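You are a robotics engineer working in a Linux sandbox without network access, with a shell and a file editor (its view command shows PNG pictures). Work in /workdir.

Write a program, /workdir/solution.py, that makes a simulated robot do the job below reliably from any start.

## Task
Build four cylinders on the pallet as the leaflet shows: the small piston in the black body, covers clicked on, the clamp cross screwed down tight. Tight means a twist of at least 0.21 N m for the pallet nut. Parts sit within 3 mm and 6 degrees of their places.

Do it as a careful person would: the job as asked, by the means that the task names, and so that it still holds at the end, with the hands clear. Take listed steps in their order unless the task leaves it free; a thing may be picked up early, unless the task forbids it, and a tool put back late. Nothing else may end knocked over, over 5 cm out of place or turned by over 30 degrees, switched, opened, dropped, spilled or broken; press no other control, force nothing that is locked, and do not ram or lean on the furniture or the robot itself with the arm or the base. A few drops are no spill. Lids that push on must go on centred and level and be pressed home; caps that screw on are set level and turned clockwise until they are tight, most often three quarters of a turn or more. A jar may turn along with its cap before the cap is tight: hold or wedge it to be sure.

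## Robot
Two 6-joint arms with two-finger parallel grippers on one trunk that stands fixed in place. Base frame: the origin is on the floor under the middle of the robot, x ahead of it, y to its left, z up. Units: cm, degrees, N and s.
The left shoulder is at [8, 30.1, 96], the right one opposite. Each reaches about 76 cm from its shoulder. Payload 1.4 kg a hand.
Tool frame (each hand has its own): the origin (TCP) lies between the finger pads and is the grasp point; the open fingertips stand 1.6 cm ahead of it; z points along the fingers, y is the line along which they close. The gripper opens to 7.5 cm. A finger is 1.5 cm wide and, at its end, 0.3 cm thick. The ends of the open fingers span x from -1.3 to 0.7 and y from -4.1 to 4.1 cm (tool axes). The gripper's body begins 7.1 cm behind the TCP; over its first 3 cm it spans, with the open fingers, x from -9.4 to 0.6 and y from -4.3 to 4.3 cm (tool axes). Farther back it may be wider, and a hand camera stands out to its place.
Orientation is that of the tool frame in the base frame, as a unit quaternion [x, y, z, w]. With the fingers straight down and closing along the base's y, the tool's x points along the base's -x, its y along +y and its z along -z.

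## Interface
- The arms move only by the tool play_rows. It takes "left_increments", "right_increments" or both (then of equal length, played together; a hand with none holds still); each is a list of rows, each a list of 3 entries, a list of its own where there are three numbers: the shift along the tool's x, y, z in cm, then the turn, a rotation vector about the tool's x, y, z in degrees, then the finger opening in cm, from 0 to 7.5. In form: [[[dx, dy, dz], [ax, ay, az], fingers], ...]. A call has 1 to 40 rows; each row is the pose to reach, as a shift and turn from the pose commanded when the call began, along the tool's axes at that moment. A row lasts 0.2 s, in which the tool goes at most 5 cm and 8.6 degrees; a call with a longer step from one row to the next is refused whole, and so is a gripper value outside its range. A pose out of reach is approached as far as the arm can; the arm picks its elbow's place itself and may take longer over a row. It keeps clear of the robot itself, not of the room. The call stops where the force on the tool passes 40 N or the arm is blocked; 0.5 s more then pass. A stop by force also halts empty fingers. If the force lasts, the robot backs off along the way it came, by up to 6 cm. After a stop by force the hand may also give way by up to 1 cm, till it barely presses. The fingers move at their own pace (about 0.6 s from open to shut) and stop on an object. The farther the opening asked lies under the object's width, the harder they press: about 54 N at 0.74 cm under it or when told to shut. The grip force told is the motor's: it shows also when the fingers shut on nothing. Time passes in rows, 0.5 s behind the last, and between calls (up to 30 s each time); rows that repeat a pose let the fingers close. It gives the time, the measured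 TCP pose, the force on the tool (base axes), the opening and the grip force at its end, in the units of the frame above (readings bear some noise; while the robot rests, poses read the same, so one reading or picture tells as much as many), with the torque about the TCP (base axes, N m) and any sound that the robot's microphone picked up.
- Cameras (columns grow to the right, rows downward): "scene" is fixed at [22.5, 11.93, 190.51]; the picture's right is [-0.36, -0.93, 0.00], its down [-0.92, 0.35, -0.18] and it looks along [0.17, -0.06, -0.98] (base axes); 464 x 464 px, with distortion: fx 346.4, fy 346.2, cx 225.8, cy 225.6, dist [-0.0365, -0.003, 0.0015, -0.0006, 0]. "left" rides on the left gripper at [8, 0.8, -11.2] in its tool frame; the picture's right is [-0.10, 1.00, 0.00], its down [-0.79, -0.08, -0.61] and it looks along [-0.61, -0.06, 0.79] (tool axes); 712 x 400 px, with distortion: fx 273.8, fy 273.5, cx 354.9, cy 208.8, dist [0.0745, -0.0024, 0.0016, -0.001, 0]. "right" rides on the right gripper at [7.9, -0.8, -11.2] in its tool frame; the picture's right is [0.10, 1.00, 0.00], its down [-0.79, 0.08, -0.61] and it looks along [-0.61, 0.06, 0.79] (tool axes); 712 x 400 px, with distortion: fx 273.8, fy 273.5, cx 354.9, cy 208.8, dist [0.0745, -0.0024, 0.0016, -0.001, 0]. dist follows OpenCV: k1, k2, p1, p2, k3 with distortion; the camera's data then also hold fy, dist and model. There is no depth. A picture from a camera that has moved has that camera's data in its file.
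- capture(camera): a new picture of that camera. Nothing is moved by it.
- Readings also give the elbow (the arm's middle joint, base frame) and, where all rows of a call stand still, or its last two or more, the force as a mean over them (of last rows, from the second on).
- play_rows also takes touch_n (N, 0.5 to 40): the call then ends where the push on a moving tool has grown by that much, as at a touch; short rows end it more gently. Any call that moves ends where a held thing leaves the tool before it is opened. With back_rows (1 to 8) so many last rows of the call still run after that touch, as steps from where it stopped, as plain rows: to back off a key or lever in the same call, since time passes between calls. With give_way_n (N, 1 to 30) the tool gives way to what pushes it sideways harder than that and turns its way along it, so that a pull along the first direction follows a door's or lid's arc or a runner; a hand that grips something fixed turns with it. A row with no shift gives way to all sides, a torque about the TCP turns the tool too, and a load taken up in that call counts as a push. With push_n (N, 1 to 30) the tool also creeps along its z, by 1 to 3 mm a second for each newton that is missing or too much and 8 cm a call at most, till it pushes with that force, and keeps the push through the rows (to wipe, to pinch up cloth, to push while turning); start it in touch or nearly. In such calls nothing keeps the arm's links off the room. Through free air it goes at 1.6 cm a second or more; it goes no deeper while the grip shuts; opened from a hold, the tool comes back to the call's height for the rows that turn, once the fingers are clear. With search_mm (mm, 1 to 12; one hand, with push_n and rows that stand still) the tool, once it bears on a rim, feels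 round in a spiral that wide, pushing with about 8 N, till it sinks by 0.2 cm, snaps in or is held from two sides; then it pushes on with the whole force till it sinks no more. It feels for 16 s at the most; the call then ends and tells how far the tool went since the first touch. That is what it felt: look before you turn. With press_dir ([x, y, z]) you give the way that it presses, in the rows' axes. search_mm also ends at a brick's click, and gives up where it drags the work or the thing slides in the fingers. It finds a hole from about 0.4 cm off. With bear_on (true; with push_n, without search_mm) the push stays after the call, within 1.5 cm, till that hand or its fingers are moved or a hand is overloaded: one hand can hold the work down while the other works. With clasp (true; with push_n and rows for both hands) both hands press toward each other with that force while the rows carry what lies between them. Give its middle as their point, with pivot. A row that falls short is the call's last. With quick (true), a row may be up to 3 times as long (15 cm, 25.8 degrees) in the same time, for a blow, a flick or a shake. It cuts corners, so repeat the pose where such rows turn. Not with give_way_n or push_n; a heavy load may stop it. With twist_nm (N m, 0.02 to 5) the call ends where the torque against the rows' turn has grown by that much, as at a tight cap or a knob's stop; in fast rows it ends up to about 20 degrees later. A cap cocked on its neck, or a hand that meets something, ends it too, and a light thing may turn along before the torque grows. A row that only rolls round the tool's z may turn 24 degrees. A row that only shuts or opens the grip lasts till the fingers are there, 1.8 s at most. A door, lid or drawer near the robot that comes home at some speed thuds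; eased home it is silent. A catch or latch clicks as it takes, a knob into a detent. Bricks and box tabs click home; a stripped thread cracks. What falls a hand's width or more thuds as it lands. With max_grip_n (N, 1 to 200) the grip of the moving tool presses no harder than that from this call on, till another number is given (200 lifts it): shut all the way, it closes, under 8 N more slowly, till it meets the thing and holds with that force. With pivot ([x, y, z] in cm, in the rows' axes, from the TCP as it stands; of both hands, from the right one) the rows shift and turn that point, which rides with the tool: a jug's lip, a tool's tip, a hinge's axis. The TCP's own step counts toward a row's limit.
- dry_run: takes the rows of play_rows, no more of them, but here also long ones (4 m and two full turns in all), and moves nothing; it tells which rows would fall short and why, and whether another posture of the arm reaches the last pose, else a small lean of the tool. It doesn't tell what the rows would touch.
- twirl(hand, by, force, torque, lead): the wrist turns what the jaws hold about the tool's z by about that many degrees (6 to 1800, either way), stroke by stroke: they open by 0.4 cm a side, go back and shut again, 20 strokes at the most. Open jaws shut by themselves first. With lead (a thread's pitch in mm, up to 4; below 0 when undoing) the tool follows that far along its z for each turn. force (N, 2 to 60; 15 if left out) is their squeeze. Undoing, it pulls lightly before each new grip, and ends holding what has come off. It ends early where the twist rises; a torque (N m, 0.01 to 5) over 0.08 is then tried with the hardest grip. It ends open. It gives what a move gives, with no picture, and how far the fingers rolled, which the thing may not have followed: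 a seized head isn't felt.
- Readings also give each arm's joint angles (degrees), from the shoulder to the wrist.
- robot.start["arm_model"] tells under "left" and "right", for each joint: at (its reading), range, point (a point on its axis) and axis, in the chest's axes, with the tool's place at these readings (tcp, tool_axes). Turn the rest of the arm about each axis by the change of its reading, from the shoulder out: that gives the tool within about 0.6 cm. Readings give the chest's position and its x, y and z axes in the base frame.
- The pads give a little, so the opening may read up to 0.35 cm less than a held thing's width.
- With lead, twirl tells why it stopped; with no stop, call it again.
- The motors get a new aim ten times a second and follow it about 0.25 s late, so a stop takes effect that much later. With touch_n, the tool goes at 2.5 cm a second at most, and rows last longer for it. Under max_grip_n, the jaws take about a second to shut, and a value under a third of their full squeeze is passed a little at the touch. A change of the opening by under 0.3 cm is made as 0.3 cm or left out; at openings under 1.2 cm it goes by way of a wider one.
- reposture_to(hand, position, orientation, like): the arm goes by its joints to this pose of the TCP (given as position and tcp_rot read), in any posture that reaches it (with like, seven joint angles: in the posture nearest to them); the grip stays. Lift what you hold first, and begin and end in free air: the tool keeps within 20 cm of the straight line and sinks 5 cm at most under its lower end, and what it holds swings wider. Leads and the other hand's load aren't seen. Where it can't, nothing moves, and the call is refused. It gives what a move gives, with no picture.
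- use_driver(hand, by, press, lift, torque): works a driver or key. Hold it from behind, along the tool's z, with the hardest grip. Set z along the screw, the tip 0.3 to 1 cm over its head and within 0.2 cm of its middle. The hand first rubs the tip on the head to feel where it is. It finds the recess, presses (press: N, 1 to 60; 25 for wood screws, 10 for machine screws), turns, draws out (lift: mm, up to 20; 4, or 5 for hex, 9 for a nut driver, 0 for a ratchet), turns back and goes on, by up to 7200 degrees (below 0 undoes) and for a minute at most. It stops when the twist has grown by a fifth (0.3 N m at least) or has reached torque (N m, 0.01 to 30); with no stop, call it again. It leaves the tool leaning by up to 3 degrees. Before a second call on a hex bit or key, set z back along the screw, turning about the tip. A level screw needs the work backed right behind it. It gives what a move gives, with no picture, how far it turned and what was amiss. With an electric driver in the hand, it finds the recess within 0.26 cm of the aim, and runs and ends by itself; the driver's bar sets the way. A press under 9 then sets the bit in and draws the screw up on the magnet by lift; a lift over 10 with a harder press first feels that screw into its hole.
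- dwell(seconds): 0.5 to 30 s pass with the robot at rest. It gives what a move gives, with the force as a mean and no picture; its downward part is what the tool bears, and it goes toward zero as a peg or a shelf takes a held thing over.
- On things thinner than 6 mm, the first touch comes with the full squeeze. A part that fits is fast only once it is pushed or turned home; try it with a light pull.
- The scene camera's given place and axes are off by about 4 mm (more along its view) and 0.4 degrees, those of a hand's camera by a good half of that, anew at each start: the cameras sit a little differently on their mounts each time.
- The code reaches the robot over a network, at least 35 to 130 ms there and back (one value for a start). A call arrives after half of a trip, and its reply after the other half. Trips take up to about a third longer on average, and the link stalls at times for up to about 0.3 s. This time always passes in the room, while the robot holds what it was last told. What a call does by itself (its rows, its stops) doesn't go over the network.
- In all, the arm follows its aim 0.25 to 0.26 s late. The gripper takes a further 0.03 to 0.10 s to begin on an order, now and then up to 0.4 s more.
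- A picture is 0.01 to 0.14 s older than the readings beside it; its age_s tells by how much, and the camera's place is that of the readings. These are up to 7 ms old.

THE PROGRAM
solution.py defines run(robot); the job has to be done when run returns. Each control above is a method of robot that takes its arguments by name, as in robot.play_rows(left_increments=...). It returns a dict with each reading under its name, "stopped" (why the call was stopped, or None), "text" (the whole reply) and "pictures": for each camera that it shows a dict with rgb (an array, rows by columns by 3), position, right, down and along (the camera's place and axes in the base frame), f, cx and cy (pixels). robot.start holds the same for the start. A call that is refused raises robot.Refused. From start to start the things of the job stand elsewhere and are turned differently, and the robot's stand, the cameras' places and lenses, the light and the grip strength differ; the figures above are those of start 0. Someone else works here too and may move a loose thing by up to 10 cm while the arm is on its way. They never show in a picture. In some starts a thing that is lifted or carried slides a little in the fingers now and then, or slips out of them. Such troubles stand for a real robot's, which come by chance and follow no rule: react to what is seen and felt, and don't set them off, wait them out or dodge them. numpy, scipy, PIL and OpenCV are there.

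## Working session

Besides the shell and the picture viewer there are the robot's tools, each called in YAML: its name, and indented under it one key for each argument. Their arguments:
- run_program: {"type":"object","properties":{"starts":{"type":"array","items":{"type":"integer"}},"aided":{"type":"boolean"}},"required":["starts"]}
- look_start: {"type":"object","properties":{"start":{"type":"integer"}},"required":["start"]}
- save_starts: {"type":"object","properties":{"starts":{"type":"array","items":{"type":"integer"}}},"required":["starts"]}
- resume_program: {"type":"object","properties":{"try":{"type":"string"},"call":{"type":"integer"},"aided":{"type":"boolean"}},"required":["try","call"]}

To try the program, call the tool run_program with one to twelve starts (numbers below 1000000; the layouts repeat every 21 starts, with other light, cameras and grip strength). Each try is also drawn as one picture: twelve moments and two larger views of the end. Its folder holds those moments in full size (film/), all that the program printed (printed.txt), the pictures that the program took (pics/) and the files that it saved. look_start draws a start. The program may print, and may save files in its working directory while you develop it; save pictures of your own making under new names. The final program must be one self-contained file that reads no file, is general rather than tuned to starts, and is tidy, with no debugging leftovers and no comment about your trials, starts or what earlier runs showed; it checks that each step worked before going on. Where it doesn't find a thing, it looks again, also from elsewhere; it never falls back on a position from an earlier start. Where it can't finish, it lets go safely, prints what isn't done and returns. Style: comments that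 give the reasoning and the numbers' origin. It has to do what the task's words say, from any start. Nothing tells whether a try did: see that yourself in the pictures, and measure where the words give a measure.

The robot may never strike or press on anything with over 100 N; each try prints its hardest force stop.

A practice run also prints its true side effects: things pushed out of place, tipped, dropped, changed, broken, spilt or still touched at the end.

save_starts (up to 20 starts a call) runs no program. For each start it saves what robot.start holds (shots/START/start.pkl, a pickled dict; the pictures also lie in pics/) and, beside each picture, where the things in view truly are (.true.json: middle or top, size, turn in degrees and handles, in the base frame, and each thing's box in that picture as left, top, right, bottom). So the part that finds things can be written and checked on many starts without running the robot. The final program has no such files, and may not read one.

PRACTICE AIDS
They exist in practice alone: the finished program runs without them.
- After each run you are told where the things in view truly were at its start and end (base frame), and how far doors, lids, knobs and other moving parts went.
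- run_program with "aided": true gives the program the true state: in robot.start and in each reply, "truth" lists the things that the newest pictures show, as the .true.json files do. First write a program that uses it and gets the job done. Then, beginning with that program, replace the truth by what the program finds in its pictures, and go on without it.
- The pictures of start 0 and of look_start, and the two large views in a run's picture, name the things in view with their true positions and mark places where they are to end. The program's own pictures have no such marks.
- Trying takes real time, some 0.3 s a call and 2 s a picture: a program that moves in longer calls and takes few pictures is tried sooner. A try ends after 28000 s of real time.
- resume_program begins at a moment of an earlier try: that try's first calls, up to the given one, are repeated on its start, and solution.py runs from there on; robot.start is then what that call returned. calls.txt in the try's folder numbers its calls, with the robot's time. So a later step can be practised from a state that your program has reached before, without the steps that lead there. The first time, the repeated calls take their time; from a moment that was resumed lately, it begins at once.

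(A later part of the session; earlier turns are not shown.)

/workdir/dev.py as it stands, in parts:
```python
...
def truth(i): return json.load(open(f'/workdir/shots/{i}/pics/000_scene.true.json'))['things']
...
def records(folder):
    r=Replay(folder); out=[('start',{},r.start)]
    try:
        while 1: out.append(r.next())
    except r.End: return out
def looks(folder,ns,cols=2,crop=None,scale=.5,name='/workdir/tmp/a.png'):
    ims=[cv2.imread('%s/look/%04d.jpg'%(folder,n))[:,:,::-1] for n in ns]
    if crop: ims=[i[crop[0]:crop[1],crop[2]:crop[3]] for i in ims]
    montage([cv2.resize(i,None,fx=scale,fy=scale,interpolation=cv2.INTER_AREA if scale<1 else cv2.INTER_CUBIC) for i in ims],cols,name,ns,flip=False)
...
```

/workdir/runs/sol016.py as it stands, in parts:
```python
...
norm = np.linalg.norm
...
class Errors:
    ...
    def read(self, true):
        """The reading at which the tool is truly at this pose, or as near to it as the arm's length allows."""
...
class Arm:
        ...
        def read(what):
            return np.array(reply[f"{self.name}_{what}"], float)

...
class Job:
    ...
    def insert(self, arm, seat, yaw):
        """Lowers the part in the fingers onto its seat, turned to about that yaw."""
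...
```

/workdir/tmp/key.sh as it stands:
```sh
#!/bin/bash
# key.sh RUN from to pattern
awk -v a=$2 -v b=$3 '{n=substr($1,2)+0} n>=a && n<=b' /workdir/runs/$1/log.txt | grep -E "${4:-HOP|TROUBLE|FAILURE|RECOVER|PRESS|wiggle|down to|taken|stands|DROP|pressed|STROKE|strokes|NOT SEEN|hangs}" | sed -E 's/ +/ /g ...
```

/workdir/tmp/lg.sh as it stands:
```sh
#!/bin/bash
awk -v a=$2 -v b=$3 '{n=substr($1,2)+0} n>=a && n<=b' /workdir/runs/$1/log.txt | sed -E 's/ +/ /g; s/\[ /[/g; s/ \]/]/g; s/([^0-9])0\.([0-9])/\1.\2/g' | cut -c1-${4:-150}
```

View /workdir/runs/016_start31/film.png

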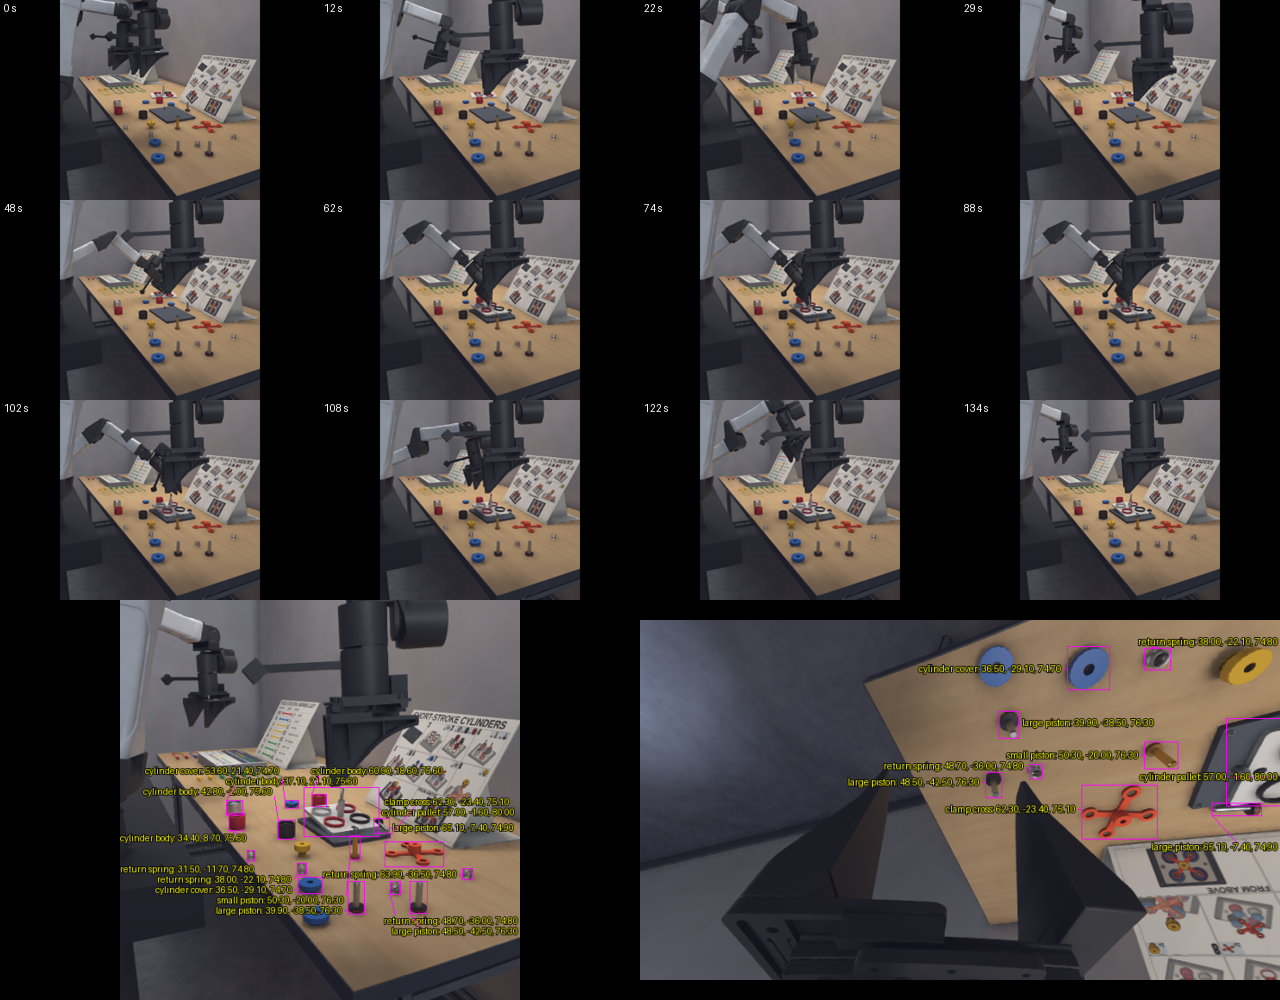

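```bash
cd /workdir && tmp/lg.sh 016_start31 41 50 260; sed -n 80,120p dev.py; ls runs/016_start31/look | tr '\n' ' '
```

```text
[41 51] hold share .93/638 surprise .8 loose [-.04 -.02 .01 .17 -.15 .03] used [-.03 -.01 .01 .15 -.13 .03]
[41 51] look shift [0. 0. 0.] [0. 0. -0.] *pallet:.93/638
[42 56] l 19 rows [56.35 -1.85 80.54] lag [.92 -.88 1.52] F [-.6 .2 -2.4] T [.03 .01 .04] w 1.54 
[43 56] hold share .88/636 surprise .8 loose [-.04 -.02 .01 .13 -.15 .02] used [-.03 -.01 .01 .11 -.13 .02]
[43 56] look shift [1.03 .72 -.63] [1.31 .81 1.91] *pallet:.88/636 basepl:.98/76 blackb:.81/34 largep:.16/21 clampc:.95/64 smallp:.67/40 cover:.77/21 nut:.79/57 spring:.97/4 cover:.49/23 largep:.63/21 largep:.64/28 spring:.77/11 spring:1.00/8
[43 56] looked for ['cover', 'large piston'] new []
[44 58] l 5 rows [57.32 -1.43 80.03] lag [.67 -2.11 3.08] F [-1.5 3.3 -2.1] T [.03 -.02 -.07] w 1.54 
[45 59] l 2 rows [57.37 -1.52 79.9] lag [.45 -2.8 2.77] F [3.9 .7 -1.2] T [.47 .14 .07] w 1.54 
[46 59] hold share .87/685 surprise 2.0 loose [-.09 -.05 .01 -.33 .73 -.04] used [-.09 -.04 .01 -.33 .71 -.04]
[46 59] look shift [.04 .07 -.1] [.2 .19 .17] *pallet:.87/685 basepl:.93/76 blackb:.88/33 largep:.04/15 clampc:.92/61 smallp:.72/39 cover:.47/24 nut:.77/57 spring:.75/4 cover:.41/22 largep:.66/20 largep:.57/28 spring:.77/11 spring:.87/8 spring:.43/4
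[46 59] looked for ['cover', 'large piston'] new []
[47 62] l 1 rows [57.41 -1.44 79.74] lag [.18 -2.88 2.58] F [-.6 4.1 -1.] T [.32 .07 .08] w 1.54 
[48 63] l 1 rows [57.42 -1.45 79.69] lag [-.01 -2.88 2.3] F [-1.1 4.3 3.7] T [.52 .19 .04] w 1.54 
[48 63] m4 [.14 1.37 -.58]
[49 64] l 3 rows [57.27 -1.17 79.57] lag [0. 0. 0.] F [-.8 -.1 1.2] T [.28 .06 .08] w 1.54 ['stops so far: 1', 'stopped in row 3 (left hand): the arm was blocked; the commanded pose is now the measured one']
[50 64] hold share .83/677 surprise 4.1 loose [-.13 -.06 .01 -.56 1.22 -.03] used [-.12 -.06 .01 -.56 1.19 -.03]
[50 64] look shift [.05 .04 .11] [-.06 -.1 -.05] *pallet:.83/677 basepl:1.00/79 blackb:.85/37 largep:.16/14 clampc:.93/64 smallp:.70/43 cover:.51/24 nut:.75/57 spring:.86/4 cover:.39/23 largep:.76/20 largep:.66/29 spring:.77/11 spring:1.00/8 spring:.17/3
[50 64] looked for ['cover', 'large piston'] new []
            s.n+=1
            if s.n>s.upto: raise s.End()
            n,k,rep=s.next()
            if n!=name: print('replay diverges at',s.n,name,n); raise s.End()
            if 'refused' in rep: raise s.Refused(rep['refused'])
            s.t=rep.get('t',s.t); return rep
        return call
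def records(folder):
    r=Replay(folder); out=[('start',{},r.start)]
    try:
        while 1: out.append(r.next())
    except r.End: return out
def looks(folder,ns,cols=2,crop=None,scale=.5,name='/workdir/tmp/a.png'):
    ims=[cv2.imread('%s/look/%04d.jpg'%(folder,n))[:,:,::-1] for n in ns]
    if crop: ims=[i[crop[0]:crop[1],crop[2]:crop[3]] for i in ims]
    montage([cv2.resize(i,None,fx=scale,fy=scale,interpolation=cv2.INTER_AREA if scale<1 else cv2.INTER_CUBIC) for i in ims],cols,name,ns,flip=False)
def scatter(panels,cols,xl,yl,size=220,name='/workdir/tmp/a.png'):
    ims=[]
    for title,X,Y,C in panels:
        im=np.full((size,size,3),255,np.uint8); f=lambda x,y:(int((x-xl[0])/(xl[1]-xl[0])*(size-1)),int((yl[1]-y)/(yl[1]-yl[0])*(size-1)))
        for y in np.arange(np.ceil(yl[0]*2)/2,yl[1],.5): cv2.line(im,f(xl[0],y),f(xl[1],y),(200,200,200) if y else (0,0,0))
        cv2.line(im,f(0,yl[0]),f(0,yl[1]),(0,0,0)); cv2.rectangle(im,(0,0),(size-1,size-1),(0,0,0))
        for x,y,c in zip(X,Y,C): cv2.circle(im,f(x,y),1,[(220,0,0),(0,150,0),(0,0,255)][c],-1)
        cv2.putText(im,title,(4,14),0,.45,(0,0,0)); ims.append(im)
    montage(ims,cols,name,flip=False)
0028.jpg 0030.jpg 0036.jpg 0041.jpg 0043.jpg 0046.jpg 0050.jpg 0053.jpg 0057.jpg 0060.jpg 0067.jpg 0072.jpg 0075.jpg 0076.jpg 0078.jpg 0081.jpg 0083.jpg 0084.jpg 0087.jpg 0088.jpg 0091.jpg 0092.jpg 0095.jpg 0096.jpg 0099.jpg 0101.jpg 
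```

```bash
cd /workdir && python -c "
from dev import *
looks('runs/016_start31',[28,43,46,57],2,None,.55)
"; grep -E "new|counts" runs/016_start31/log.txt | head -14 | cut -c1-420; python - <<'E'
import sys; sys.path.insert(0,'/workdir')
from dev import *
for t in truth(31): print(t['name'],t['centre'],t.get('yaw'))
E
```

```text
[28 32] new [('pallet', array([72.12, 33.04])), ('red body', array([35.52,  8.71])), ('red body', array([62.13, 18.26])), ('black body', array([43.88, -2.12])), ('silver body', array([38.35, 20.82])), ('large piston', array([68.15, -1.38]))]
[28 32] new [('clamp cross', array([ 63.41, -23.63])), ('cover', array([65.12, 10.65])), ('cover', array([54.8 , 21.08])), ('small piston', array([ 51.36, -20.18]))]
[28 32] new [('cover', array([ 37.42, -29.2 ])), ('nut', array([ 42.39, -14.64])), ('spring', array([ 38.89, -22.14])), ('spring', array([ 32.83, -11.65]))]
[28 32] new [('cover', array([ 33.87, -38.98])), ('large piston', array([ 49.47, -42.82])), ('large piston', array([ 40.83, -38.69]))]
[28 32] new [('spring', array([ 49.58, -36.15]))]
[28 32] new [('spring', array([ 64.88, -36.89])), ('spring', array([ 72.67, -22.65]))]
[28 32] counts [('spring', 5)]
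[43 56] looked for ['cover', 'large piston'] new []
[46 59] looked for ['cover', 'large piston'] new []
[50 64] looked for ['cover', 'large piston'] new []
[53 69] looked for ['cover', 'large piston'] new []
[57 74] looked for ['cover', 'large piston'] new []
[60 78] looked for ['cover', 'large piston'] new []
[67 90] looked for ['cover', 'large piston'] new []
cylinder pallet [70.5, 33.0, 78.0] -17.0
cylinder body [34.4, 8.7, 75.6] -46.0
large piston [67.0, -1.0, 76.3] 6.0
return spring [63.9, -36.5, 74.8] -4.0
cylinder body [42.8, -2.0, 75.6] 53.0
small piston [50.3, -20.0, 76.3] 29.0
return spring [48.7, -36.0, 74.8] 88.0
cylinder body [37.1, 21.1, 75.6] -83.0
large piston [39.9, -38.5, 76.3] -34.0
return spring [31.5, -11.7, 74.8] 162.0
cylinder body [60.9, 18.6, 75.6] -39.0
large piston [48.5, -42.5, 76.3] 25.0
return spring [38.0, -22.1, 74.8] -165.0
clamp cross [62.3, -23.4, 75.1] -63.0
cylinder cover [53.6, 21.4, 74.7] 101.0
cylinder cover [36.5, -29.1, 74.7] 59.0
```

View /workdir/tmp/a.png

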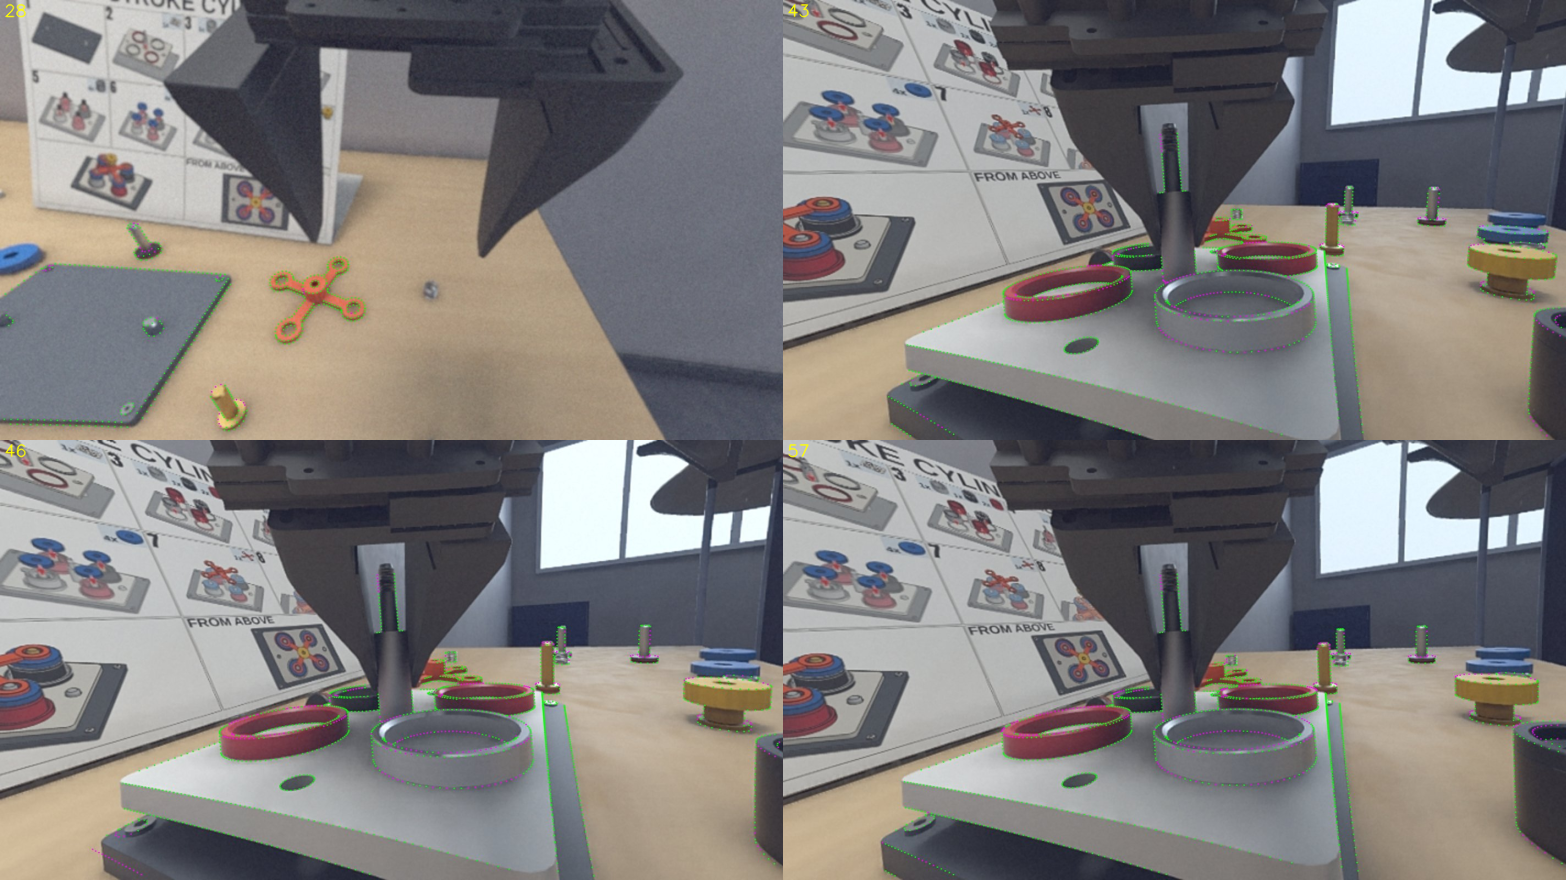

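```bash
cd /workdir && cat src/s50_kin.py; python - <<'E'
import sys; sys.path.insert(0,'/workdir')
from dev import *
np.set_printoptions(precision=1,suppress=True,linewidth=200)
R=records('runs/016_start31')
for n in range(39,64):
    name,kw,rep=R[n]
    if name=='play_rows': print(n,rep['left_joint angles'],rep['left_elbow'],rep['left_position'],len(kw['left_increments']),np.array(kw['left_increments'][-1][0]),np.array(kw['left_increments'][-1][1]))
print(R[45][2]['text'][-400:])
E
```

```text
# ---------------------------------------------------------------- the arms' geometry
# Lengths are those of robot.start["arm_model"].  side is +1 for the left arm and -1 for the right one.

UPPER_ARM, FOREARM, FOREARM_BEND, WRIST_LINK = 26.4, 25.225, 13.76, 7.4
SHOULDER_OUT = 2.0
WRIST_TO_TCP = np.array([4.4, 0.0, 16.63])
# The joints' ranges, less a degree.
JOINT_LOW, JOINT_HIGH = np.array([-100, -80, 3, -87, 3, -117]), np.array([100, 100, 170, 87, 177, 117])


def root_of(side):
    return np.array([6.0, 30.0 * side, 96.0])


def orient(yaw, tilt):
    """Tool axes with the fingers closing on a level line, tipped up from straight down by tilt, toward yaw."""
    return turn([0, 0, yaw]) @ turn([0, -tilt, 0]) @ np.diag([-1.0, 1.0, -1.0])


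def joint_frames(side, q):
    """The frame behind each joint; the joints turn about their z, y, y, y, x and z."""
    links = (pose(root_of(side), turn([0, 0, -side * q[0]])), pose((SHOULDER_OUT, 0, 0), turn([0, q[1], 0])),
             pose((0, 0, UPPER_ARM), turn([0, q[2] - FOREARM_BEND, 0])), pose((0, 0, FOREARM), turn([0, q[3] + FOREARM_BEND, 0])),
             pose((0, 0, WRIST_LINK), turn([-side * (q[4] - 90), 0, 0])), pose((0, 0, 0), turn([0, 0, -side * q[5]])))
    return list(itertools.accumulate(links, np.matmul))


def tool_for(side, q):
    return joint_frames(side, q)[-1] @ pose(WRIST_TO_TCP)


def joints_for(side, at):
    """Joint angles for tool poses, and how far from the shoulder they put the wrist (cm).  Toward a pose out of reach
    the elbow stays 4 degrees short of straight."""
    x, z = at[..., :3, 0], at[..., :3, 2]
    w = at[..., :3, 3] - at[..., :3, :3] @ WRIST_TO_TCP - root_of(side)
    ahead = unit(w * [1, 1, 0])
    across = np.cross(UP, ahead)
    pitch = np.arctan2((z * ahead).sum(-1), -z[..., 2])
    r = norm(w[..., :2], axis=-1) - SHOULDER_OUT - WRIST_LINK * np.sin(pitch)
    h = w[..., 2] + WRIST_LINK * np.cos(pitch)
    stretch = np.hypot(r, h)
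    bend = np.arccos(np.clip((stretch ** 2 - UPPER_ARM ** 2 - FOREARM ** 2) / (2 * UPPER_ARM * FOREARM), -1, 0.9976))
    shoulder = np.arctan2(r, h) - np.arctan2(FOREARM * np.sin(bend), UPPER_ARM + FOREARM * np.cos(bend))
    unrolled = -(ahead * np.cos(pitch)[..., None] + UP * np.sin(pitch)[..., None])
    roll = np.arctan2((x * np.cross(z, unrolled)).sum(-1), (x * unrolled).sum(-1))
    q = np.degrees([-side * np.arctan2(w[..., 1], w[..., 0]), shoulder, bend, np.pi - pitch - shoulder - bend,
                    side * np.arcsin(np.clip((z * across).sum(-1), -1, 1)), -side * roll])
    return np.moveaxis(q, 0, -1) + [0, 0, FOREARM_BEND, -FOREARM_BEND, 90, 0], stretch


def within_ranges(side, at):
    """The pose, or one near it that the arm can take."""
    q, stretch = joints_for(side, at)
    return at if stretch < 51.59 and (JOINT_LOW <= q).all() and (q <= JOINT_HIGH).all() else tool_for(side, q.clip(JOINT_LOW, JOINT_HIGH))


class Errors:
    """Why a hand isn't where it is read: offsets of the joints, the arm's root and the tool, and sag under weight.

    The last six numbers take up what is left over in one posture; they fade as the arm leaves it.
    """

    SPREAD = np.r_[[1.5, 1.5, 1.5, 3.5, 3.5, 3.5], [0.6] * 3, [0.6] * 3, [0.25] * 3, [0.4] * 3, [0.6] * 3, [0.07] * 3, [0.12] * 3]
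    LOCAL = slice(21, 27)

    def __init__(self, side):
        self.side, self.values, self.posture = side, np.zeros(len(self.SPREAD)), np.zeros(6)

    def fading(self, q):
        return np.exp(-norm(q - self.posture) / 25.0)

    def parts(self, q, values):
        """The joints' offsets, and the poses in front of and behind the arm."""
        frames = joint_frames(self.side, q)
        # The shoulder, the elbow and the wrist sag by the level distance to the hand; 40 cm gives the stated number.
        levers = [(frames[5][:3, 3] + 8 * frames[5][:3, 2] - f[:3, 3]) @ frames[0][:3, 0] / 40 for f in frames[1:4]]
        root = pose(root_of(self.side))
        return (values[:6] + np.r_[0, values[18:21] * levers, 0, 0], root @ step_pose(values[6:12]) @ inv(root),
                step_pose(values[12:18] + values[self.LOCAL] * self.fading(q)))

    def true(self, read, values=None):
        q = joints_for(self.side, read)[0]
        offsets, front, back = self.parts(q, self.values if values is None else values)
        return front @ tool_for(self.side, q + offsets) @ inv(tool_for(self.side, q)) @ read @ back

    def read(self, true):
        """The reading at which the tool is truly at this pose, or as near to it as the arm's length allows."""
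        q = joints_for(self.side, true)[0]
        for _ in range(3):
            offsets, front, back = self.parts(q, self.values)
            q = joints_for(self.side, inv(front) @ true @ inv(back))[0] - offsets
        return tool_for(self.side, q)


39 [-2.0, 58.1, 0.0, 76.1, -10.9, 95.4, 6.0] [30.41, 30.78, 109.91] [69.73, 33.32, 80.31] 1 [0. 0. 0.] [-0.  0.  0.]
40 [-2.0, 57.3, 0.0, 76.1, -9.2, 95.4, 6.0] [30.19, 30.9, 110.2] [69.44, 33.35, 80.62] 2 [-0.9 -0.  -0.6] [0.2 0.2 0.1]
42 [27.3, 49.5, 0.0, 82.0, 0.8, 65.0, -22.0] [25.59, 19.89, 113.1] [55.72, -1.89, 82.83] 19 [  9.5 -33.4 -16.9] [56.9  1.2 42.4]
44 [27.7, 49.7, 0.0, 81.2, 1.6, 65.3, -22.4] [25.58, 19.7, 113.11] [55.66, -2.2, 82.94] 5 [-2.1 -0.9  0. ] [ 1.3 -1.6  1.3]
45 [27.6, 49.0, 0.0, 84.0, -2.5, 64.6, -22.9] [25.4, 19.81, 113.3] [55.63, -2.24, 82.89] 2 [-0.  -0.6  0.6] [ 0.7 -3.4  1.7]
47 [27.5, 48.6, 0.0, 85.5, -4.7, 64.3, -23.4] [25.3, 19.9, 113.39] [55.58, -2.2, 82.86] 1 [ 0.2 -0.3  0. ] [ 0.8 -1.2  0.6]
48 [27.5, 48.6, 0.0, 85.9, -5.3, 64.3, -23.4] [25.29, 19.9, 113.49] [55.58, -2.21, 82.82] 1 [ 0.3 -0.2  0.1] [-0. -0. -0.]
49 [27.5, 48.4, 0.0, 86.1, -4.4, 64.9, -23.7] [25.3, 20.0, 113.5] [55.46, -1.95, 82.67] 3 [-1.7  0.  -1. ] [0. 0. 0.]
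51 [27.5, 47.9, 0.0, 87.1, -6.0, 64.3, -22.9] [25.08, 20.01, 113.71] [55.33, -2.1, 82.95] 5 [-2.3 -0.8 -0.1] [ 1.5 -4.5  0.6]
52 [27.6, 47.7, 0.0, 87.2, -6.2, 64.3, -22.2] [25.1, 20.0, 113.8] [55.26, -2.19, 83.03] 4 [-1.6 -0.7  0.4] [ 1.  -2.4  0.6]
54 [27.6, 47.9, 0.0, 87.4, -6.7, 64.1, -22.6] [25.11, 19.99, 113.69] [55.29, -2.21, 82.95] 1 [ 0.1 -0.2  0.3] [ 0.5 -1.1  1.5]
55 [27.6, 48.0, 0.0, 87.5, -6.9, 64.2, -22.5] [25.11, 19.99, 113.69] [55.31, -2.22, 82.9] 1 [ 0.3 -0.1  0.1] [-0. -0.  0.]
56 [27.6, 47.4, 0.0, 88.1, -6.1, 64.7, -22.9] [25.02, 20.12, 113.9] [55.0, -1.87, 82.7] 3 [-1.7  0.1 -0.9] [ 0.  0. -0.]
58 [27.6, 47.3, 0.0, 88.3, -6.6, 64.0, -22.3] [25.02, 20.12, 113.9] [54.88, -2.11, 82.94] 5 [-2.4 -0.5  0.2] [ 1.4 -4.3  0.9]
59 [27.6, 47.7, 0.0, 87.1, -5.3, 64.0, -21.7] [25.1, 20.0, 113.81] [54.96, -2.19, 82.93] 4 [-1.7 -0.3  0.6] [ 0.7 -2.5  1. ]
61 [27.3, 48.1, 0.0, 86.8, -5.5, 63.0, -22.3] [25.3, 20.1, 113.61] [55.12, -2.18, 82.82] 1 [0.1 0.1 0.4] [ 0.7 -1.1  1.2]
62 [27.3, 48.2, 0.0, 86.7, -5.5, 62.9, -22.3] [25.3, 20.1, 113.61] [55.15, -2.18, 82.82] 1 [0.3 0.  0.2] [-0. -0.  0.]
63 [27.1, 48.6, 0.0, 86.5, -5.9, 62.4, -22.3] [25.43, 20.08, 113.5] [55.3, -2.19, 82.75] 3 [ 0.7 -0.   0.4] [-0. -0.  0.]
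right_contact_force: [-0.2, 0.1, -0.7]
right_wrist_torque: [-0.02, -0.02, 0.02]
right_gripper_width: 7.5
right_grasp_force: 0.1
right_joint angles: [-24.8, 16.2, 0.0, 87.5, 76.3, 90.0, 0.4]
right_elbow: [14.5, -33.89, 121.4]
left joints allow a turn about the tool's z of: [90.0, -140.0]
chest position: [0.0, 0.01, 95.99]
chest axes: [[1.0, 0.0, 0.0001], [0.0, 1.0, -0.0001], [-0.0001, 0.0001, 1.0]]
```

```bash
cd /workdir && cat > tmp/lag.py <<'E'
import re,glob,sys,numpy as np,collections
np.set_printoptions(precision=2,suppress=True,linewidth=200)
D=collections.defaultdict(list)
def vec(s): return np.array([float(x) for x in s.split()])
for f in sorted(sum([glob.glob('/workdir/runs/%s_start*/log.txt'%r) for r in sys.argv[1:]],[])):
    L=open(f).read().split('\n'); kind=None;tilt=0
    for i,l in enumerate(L):
        m=re.search(r'HOP (.*?) \[.*tilt (\d+)',l)
        if m: kind,tilt=m.group(1),int(m.group(2))
        m=re.search(r'([lr]) (\d+) rows \[(.*?)\] lag \[(.*?)\] F.* w (\S+)',l)
        if m and int(m.group(2))>=7 and 'twist' not in l:
            nxt=[x for x in L[i+1:i+3] if 'look shift' in x]
            if not nxt: continue
            s=re.search(r'shift \[(.*?)\] \[(.*?)\]',nxt[0]); held='*' in nxt[0]
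            D[(kind if held else 'empty')].append(np.r_[vec(m.group(4)),vec(s.group(1)),tilt,int(f.split('start')[1].split('/')[0])])
for k,v in D.items():
    v=np.array(v); low=v[:,2]-v[:,5]
    print(k,len(v),'lagz mean %.2f sd %.2f max %.2f'%(v[:,2].mean(),v[:,2].std(),v[:,2].max()),'shiftz mean %.2f sd %.2f min %.2f'%(v[:,5].mean(),v[:,5].std(),v[:,5].min()),'low',np.percentile(low,[50,90,99,100]),'horiz',np.percentile(np.linalg.norm(v[:,:2]-v[:,3:5],axis=1),[50,90,99,100]))
print(np.array(D['pallet'])[np.argsort(np.array(D['pallet'])[:,6])][:,[2,5,6,7]].T)
E
python tmp/lag.py 012 014 016
```

```text
empty 870 lagz mean -0.96 sd 2.77 max 4.34 shiftz mean 0.01 sd 0.13 min -2.50 low [-0.21  0.12  0.67  4.35] horiz [ 0.2   1.79 39.55 46.86]
pallet 46 lagz mean 0.97 sd 0.27 max 1.69 shiftz mean -0.06 sd 0.13 min -0.63 low [0.96 1.61 1.94 2.15] horiz [0.87 1.29 2.32 2.91]
red body 51 lagz mean -0.09 sd 0.21 max 0.70 shiftz mean 0.04 sd 0.05 min -0.07 low [-0.16  0.06  0.66  0.7 ] horiz [0.17 0.38 0.64 0.73]
black body 25 lagz mean 0.00 sd 0.31 max 1.12 shiftz mean 0.02 sd 0.06 min -0.20 low [-0.07  0.25  1.15  1.32] horiz [0.16 0.32 0.46 0.47]
silver body 23 lagz mean -0.06 sd 0.19 max 0.30 shiftz mean 0.02 sd 0.02 min -0.02 low [-0.04  0.14  0.25  0.25] horiz [0.17 0.32 0.35 0.35]
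small piston 13 lagz mean 0.04 sd 0.30 max 0.88 shiftz mean 0.03 sd 0.04 min -0.05 low [-0.03  0.19  0.83  0.92] horiz [0.23 0.28 0.32 0.32]
large piston 37 lagz mean -0.05 sd 0.27 max 0.58 shiftz mean 0.03 sd 0.05 min -0.07 low [-0.07  0.33  0.6   0.65] horiz [0.16 0.3  0.46 0.53]
spring 48 lagz mean -0.20 sd 0.22 max 0.38 shiftz mean 0.02 sd 0.04 min -0.15 low [-0.27  0.11  0.33  0.36] horiz [0.17 0.32 0.45 0.52]
cover 47 lagz mean -0.11 sd 0.31 max 0.68 shiftz mean 0.02 sd 0.03 min -0.08 low [-0.17  0.35  0.65  0.71] horiz [0.2  0.32 0.5  0.56]
clamp cross 11 lagz mean -0.01 sd 0.27 max 0.47 shiftz mean -0.02 sd 0.07 min -0.19 low [-0.04  0.45  0.5   0.51] horiz [0.21 0.39 0.7  0.73]
nut 10 lagz mean -0.13 sd 0.29 max 0.49 shiftz mean 0.01 sd 0.03 min -0.03 low [-0.14  0.14  0.48  0.52] horiz [0.15 0.39 0.46 0.47]
[[ 0.67  0.83  0.91  0.94  0.76  0.51  1.04  0.54  0.91  0.93  0.86  1.02  0.98  0.62  0.84  0.73  0.87  0.77  0.89  0.99  0.87  0.92  1.06  1.53  0.74  0.93  1.02  0.85  0.9   0.83  0.96  0.89
   1.17  1.2   0.76  1.36  1.14  1.33  1.49  0.91  0.76  1.56  1.69  1.05  1.52  0.75]
 [-0.06 -0.04 -0.01 -0.06 -0.01 -0.04 -0.08 -0.04 -0.01  0.   -0.03  0.01 -0.06 -0.03 -0.1   0.01 -0.08  0.   -0.04 -0.04  0.01 -0.05 -0.   -0.09 -0.03 -0.05  0.    0.   -0.12 -0.1  -0.07 -0.01
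  -0.06  0.   -0.09  0.02 -0.01 -0.07 -0.12 -0.05 -0.06 -0.12  0.01 -0.61 -0.63  0.11]
 [20.   20.   20.   20.   20.   20.   20.   20.   20.   20.   20.   20.   20.   20.   20.   20.   20.   20.   25.   25.   25.   25.   25.   25.   25.   25.   25.   25.   25.   25.   25.   25.
  25.   25.   30.   30.   30.   35.   35.   40.   40.   45.   45.   50.   50.   50.  ]
 [ 0.    3.    8.    6.    1.   28.    6.   15.    8.   28.   28.   28.   36.   38.   35.   34.   39.   40.   28.   28.   28.    7.   11.   26.   28.   28.   28.   28.   12.    4.    4.    1.
  37.   28.   41.    1.    1.    9.   30.    6.    6.    2.    2.   10.   31.   31.  ]]
```

```bash
cd /workdir && tmp/key.sh 016_start28 0 200 "HOP|TROUBLE|FAILURE|RECOVER|PRESS|wiggle|down to|taken|stands|DROP|pressed|NOT SEEN|m4" 120 | head -50; python -c "
from dev import *
import os
print(sorted(os.listdir('runs/016_start28/look'))[:30])
"
```

```text
[28 36] HOP pallet [56.78 42.17] left cost 1.1 tilt 20 yaw 65 deep .7 [51.72 6.94 75.] True
[35 50] taken pallet width 1.54 off [.08 -.06 .67]
[44 62] m4 [-.05 0. .15]
[45 63] down to 1.90 [.25 -.27 .59]
[45 63] wiggle .5923673309567903
[47 68] down to 1.90 [.08 -.19 .53]
[48 68] wiggle .5191313548609031
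[50 73] down to 1.90 [-.02 -.24 .51]
[57 79] m4 [.08 .02 .29]
[58 80] down to 1.90 [.32 -.01 .51]
[58 80] wiggle .5093243181770788
[60 85] down to 1.90 [.15 -.26 .44]
[61 85] wiggle .47341341230912803
[63 91] down to 1.90 [.26 -.17 .54]
[70 96] m4 [.13 .06 .31]
[77 102] m4 [-.05 -.02 .01]
[78 103] down to 1.90 [.14 -.03 .52]
[78 103] wiggle .5200301888442027
[80 108] down to 1.90 [.17 -.23 .47]
[85 112] wiggle .5073695257287341
[87 118] down to 1.90 [.19 -.21 .48]
[94 123] m4 [-.03 .01 .02]
[95 124] down to 1.90 [.09 -.07 .52]
[95 124] wiggle .5189261825816516
[97 130] down to 1.90 [.07 -.06 .54]
[98 130] wiggle .555275166217001
[100 135] down to 1.90 [.02 -.11 .5]
[107 141] m4 [.05 -.05 .22]
[108 142] down to 1.90 [.04 -.08 .5]
[108 142] wiggle .5003181433581858
[110 147] down to 1.90 [.13 -.11 .48]
[111 147] wiggle .5155113341004807
[113 152] down to 1.90 [.19 -.11 .5]
[120 158] m4 [.12 -.1 .45]
[127 163] m4 [.17 -.12 .26]
[134 168] m4 [.05 -.08 .19]
[135 170] down to 1.90 [.12 -.15 .56]
[135 170] wiggle .5590824023853003
[137 175] down to 1.90 [.1 -.21 .53]
[138 175] wiggle .538324587208507
[140 180] down to 1.90 [.12 -.15 .56]
[141 181] FAILURE the pallet doesn't go in
[150 193] m4 [.05 .04 -.01]
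[151 194] down to 0 [.11 .03 .1]
[154 196] HOP pallet [56.88 42.19] left cost 1.3 tilt 25 yaw 80 deep .7 [51.72 6.92 75.] True
[160 203] taken pallet width 1.54 off [.08 .01 .76]
[169 214] m4 [.03 -.06 .16]
[170 216] down to 1.90 [.22 -.13 .53]
[170 216] wiggle .5321751464282727
[172 221] down to 1.90 [.09 -.18 .59]
['0015.jpg', '0028.jpg', '0030.jpg', '0034.jpg', '0037.jpg', '0039.jpg', '0042.jpg', '0048.jpg', '0052.jpg', '0055.jpg', '0061.jpg', '0065.jpg', '0068.jpg', '0072.jpg', '0075.jpg', '0081.jpg', '0083.jpg', '0085.jpg', '0089.jpg', '0092.jpg', '0098.jpg', '0102.jpg', '0105.jpg', '0111.jpg', '0115.jpg', '0118.jpg', '0122.jpg', '0125.jpg', '0129.jpg', '0132.jpg']
```

```bash
cd /workdir && python -c "
from dev import *
looks('runs/016_start28',[15,30,39,42],2,None,.55)
for t in truth(28)[:1]: print(t['name'],t['centre'],t.get('yaw'))
"; head -30 runs/016_start28/log.txt | cut -c1-250 | grep -v rows
```

```text
cylinder pallet [56.6, 42.2, 78.0] -127.0
[15 17] mount [ 0.16 -0.03 -0.06  0.12  0.29  0.06] 0.9642857142857143
[15 17]     look shift [ 0.21 -0.08 -0.15] [ 0.73 -0.92 -0.25] basepl:0.87/177
[15 17] new [('clamp cross', array([ 59.03, -12.25])), ('nut', array([ 41.64, -16.13])), ('large piston', array([39.16, -6.5 ])), ('small piston', array([ 36.09, -22.59])), ('spring', array([ 29.64, -17.36]))]
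[15 17]     look shift [ 0.12 -0.03 -0.12] [-0.08  0.29 -0.35] basepl:0.90/202 clampc:0.98/140 nut:1.00/10 largep:0.89/46 smallp:1.00/31 spring:0.89/10
[15 17] new [('cover', array([60.45, 25.48])), ('cover', array([50.91, 21.85])), ('black body', array([34.71,  1.97])), ('large piston', array([59.72, 18.89])), ('large piston', array([ 49.47, -17.69])), ('spring', array([ 34.5 , -29.34])), ('spring'
[15 17]     look shift [ 0.18 -0.05  0.03] [ 0.   -0.28  0.14] basepl:0.92/78 largep:0.88/42 spring:0.81/10 cover:0.71/27 cover:0.94/31 blackb:0.97/56 spring:0.91/6 spring:0.62/5
[15 17] new [('cover', array([30.13, 22.67])), ('red body', array([43.12, 23.21])), ('silver body', array([40.83, 34.64]))]
[15 17]     look shift [-0.12 -0.19  0.1 ] [-0.47  0.01  0.01] basepl:0.90/49 largep:0.87/33 spring:0.92/8 cover:0.91/33 blackb:0.98/48 cover:0.90/51 redbod:0.98/55 silver:0.68/27
[15 17] new [('cover', array([42.11, 45.86]))]
[15 17]     look shift [-0.29 -0.02 -0.1 ] [-0.22  0.06 -0.07] basepl:0.83/69 cover:0.74/30 cover:0.91/32 largep:0.84/32 redbod:1.00/50 silver:0.54/35 cover:0.91/45
[15 17] new [('pallet', array([56.77, 42.22]))]
[15 17]     look shift [ 0.01 -0.02  0.04] [-0.16 -0.03 -0.05] basepl:0.86/98 cover:0.98/40 cover:1.00/46 largep:0.88/41 pallet:0.96/492
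[15 17] new []
[28 36] mount [-0.03  0.02  0.25  0.09  0.15  0.21] 0.9642857142857143
```

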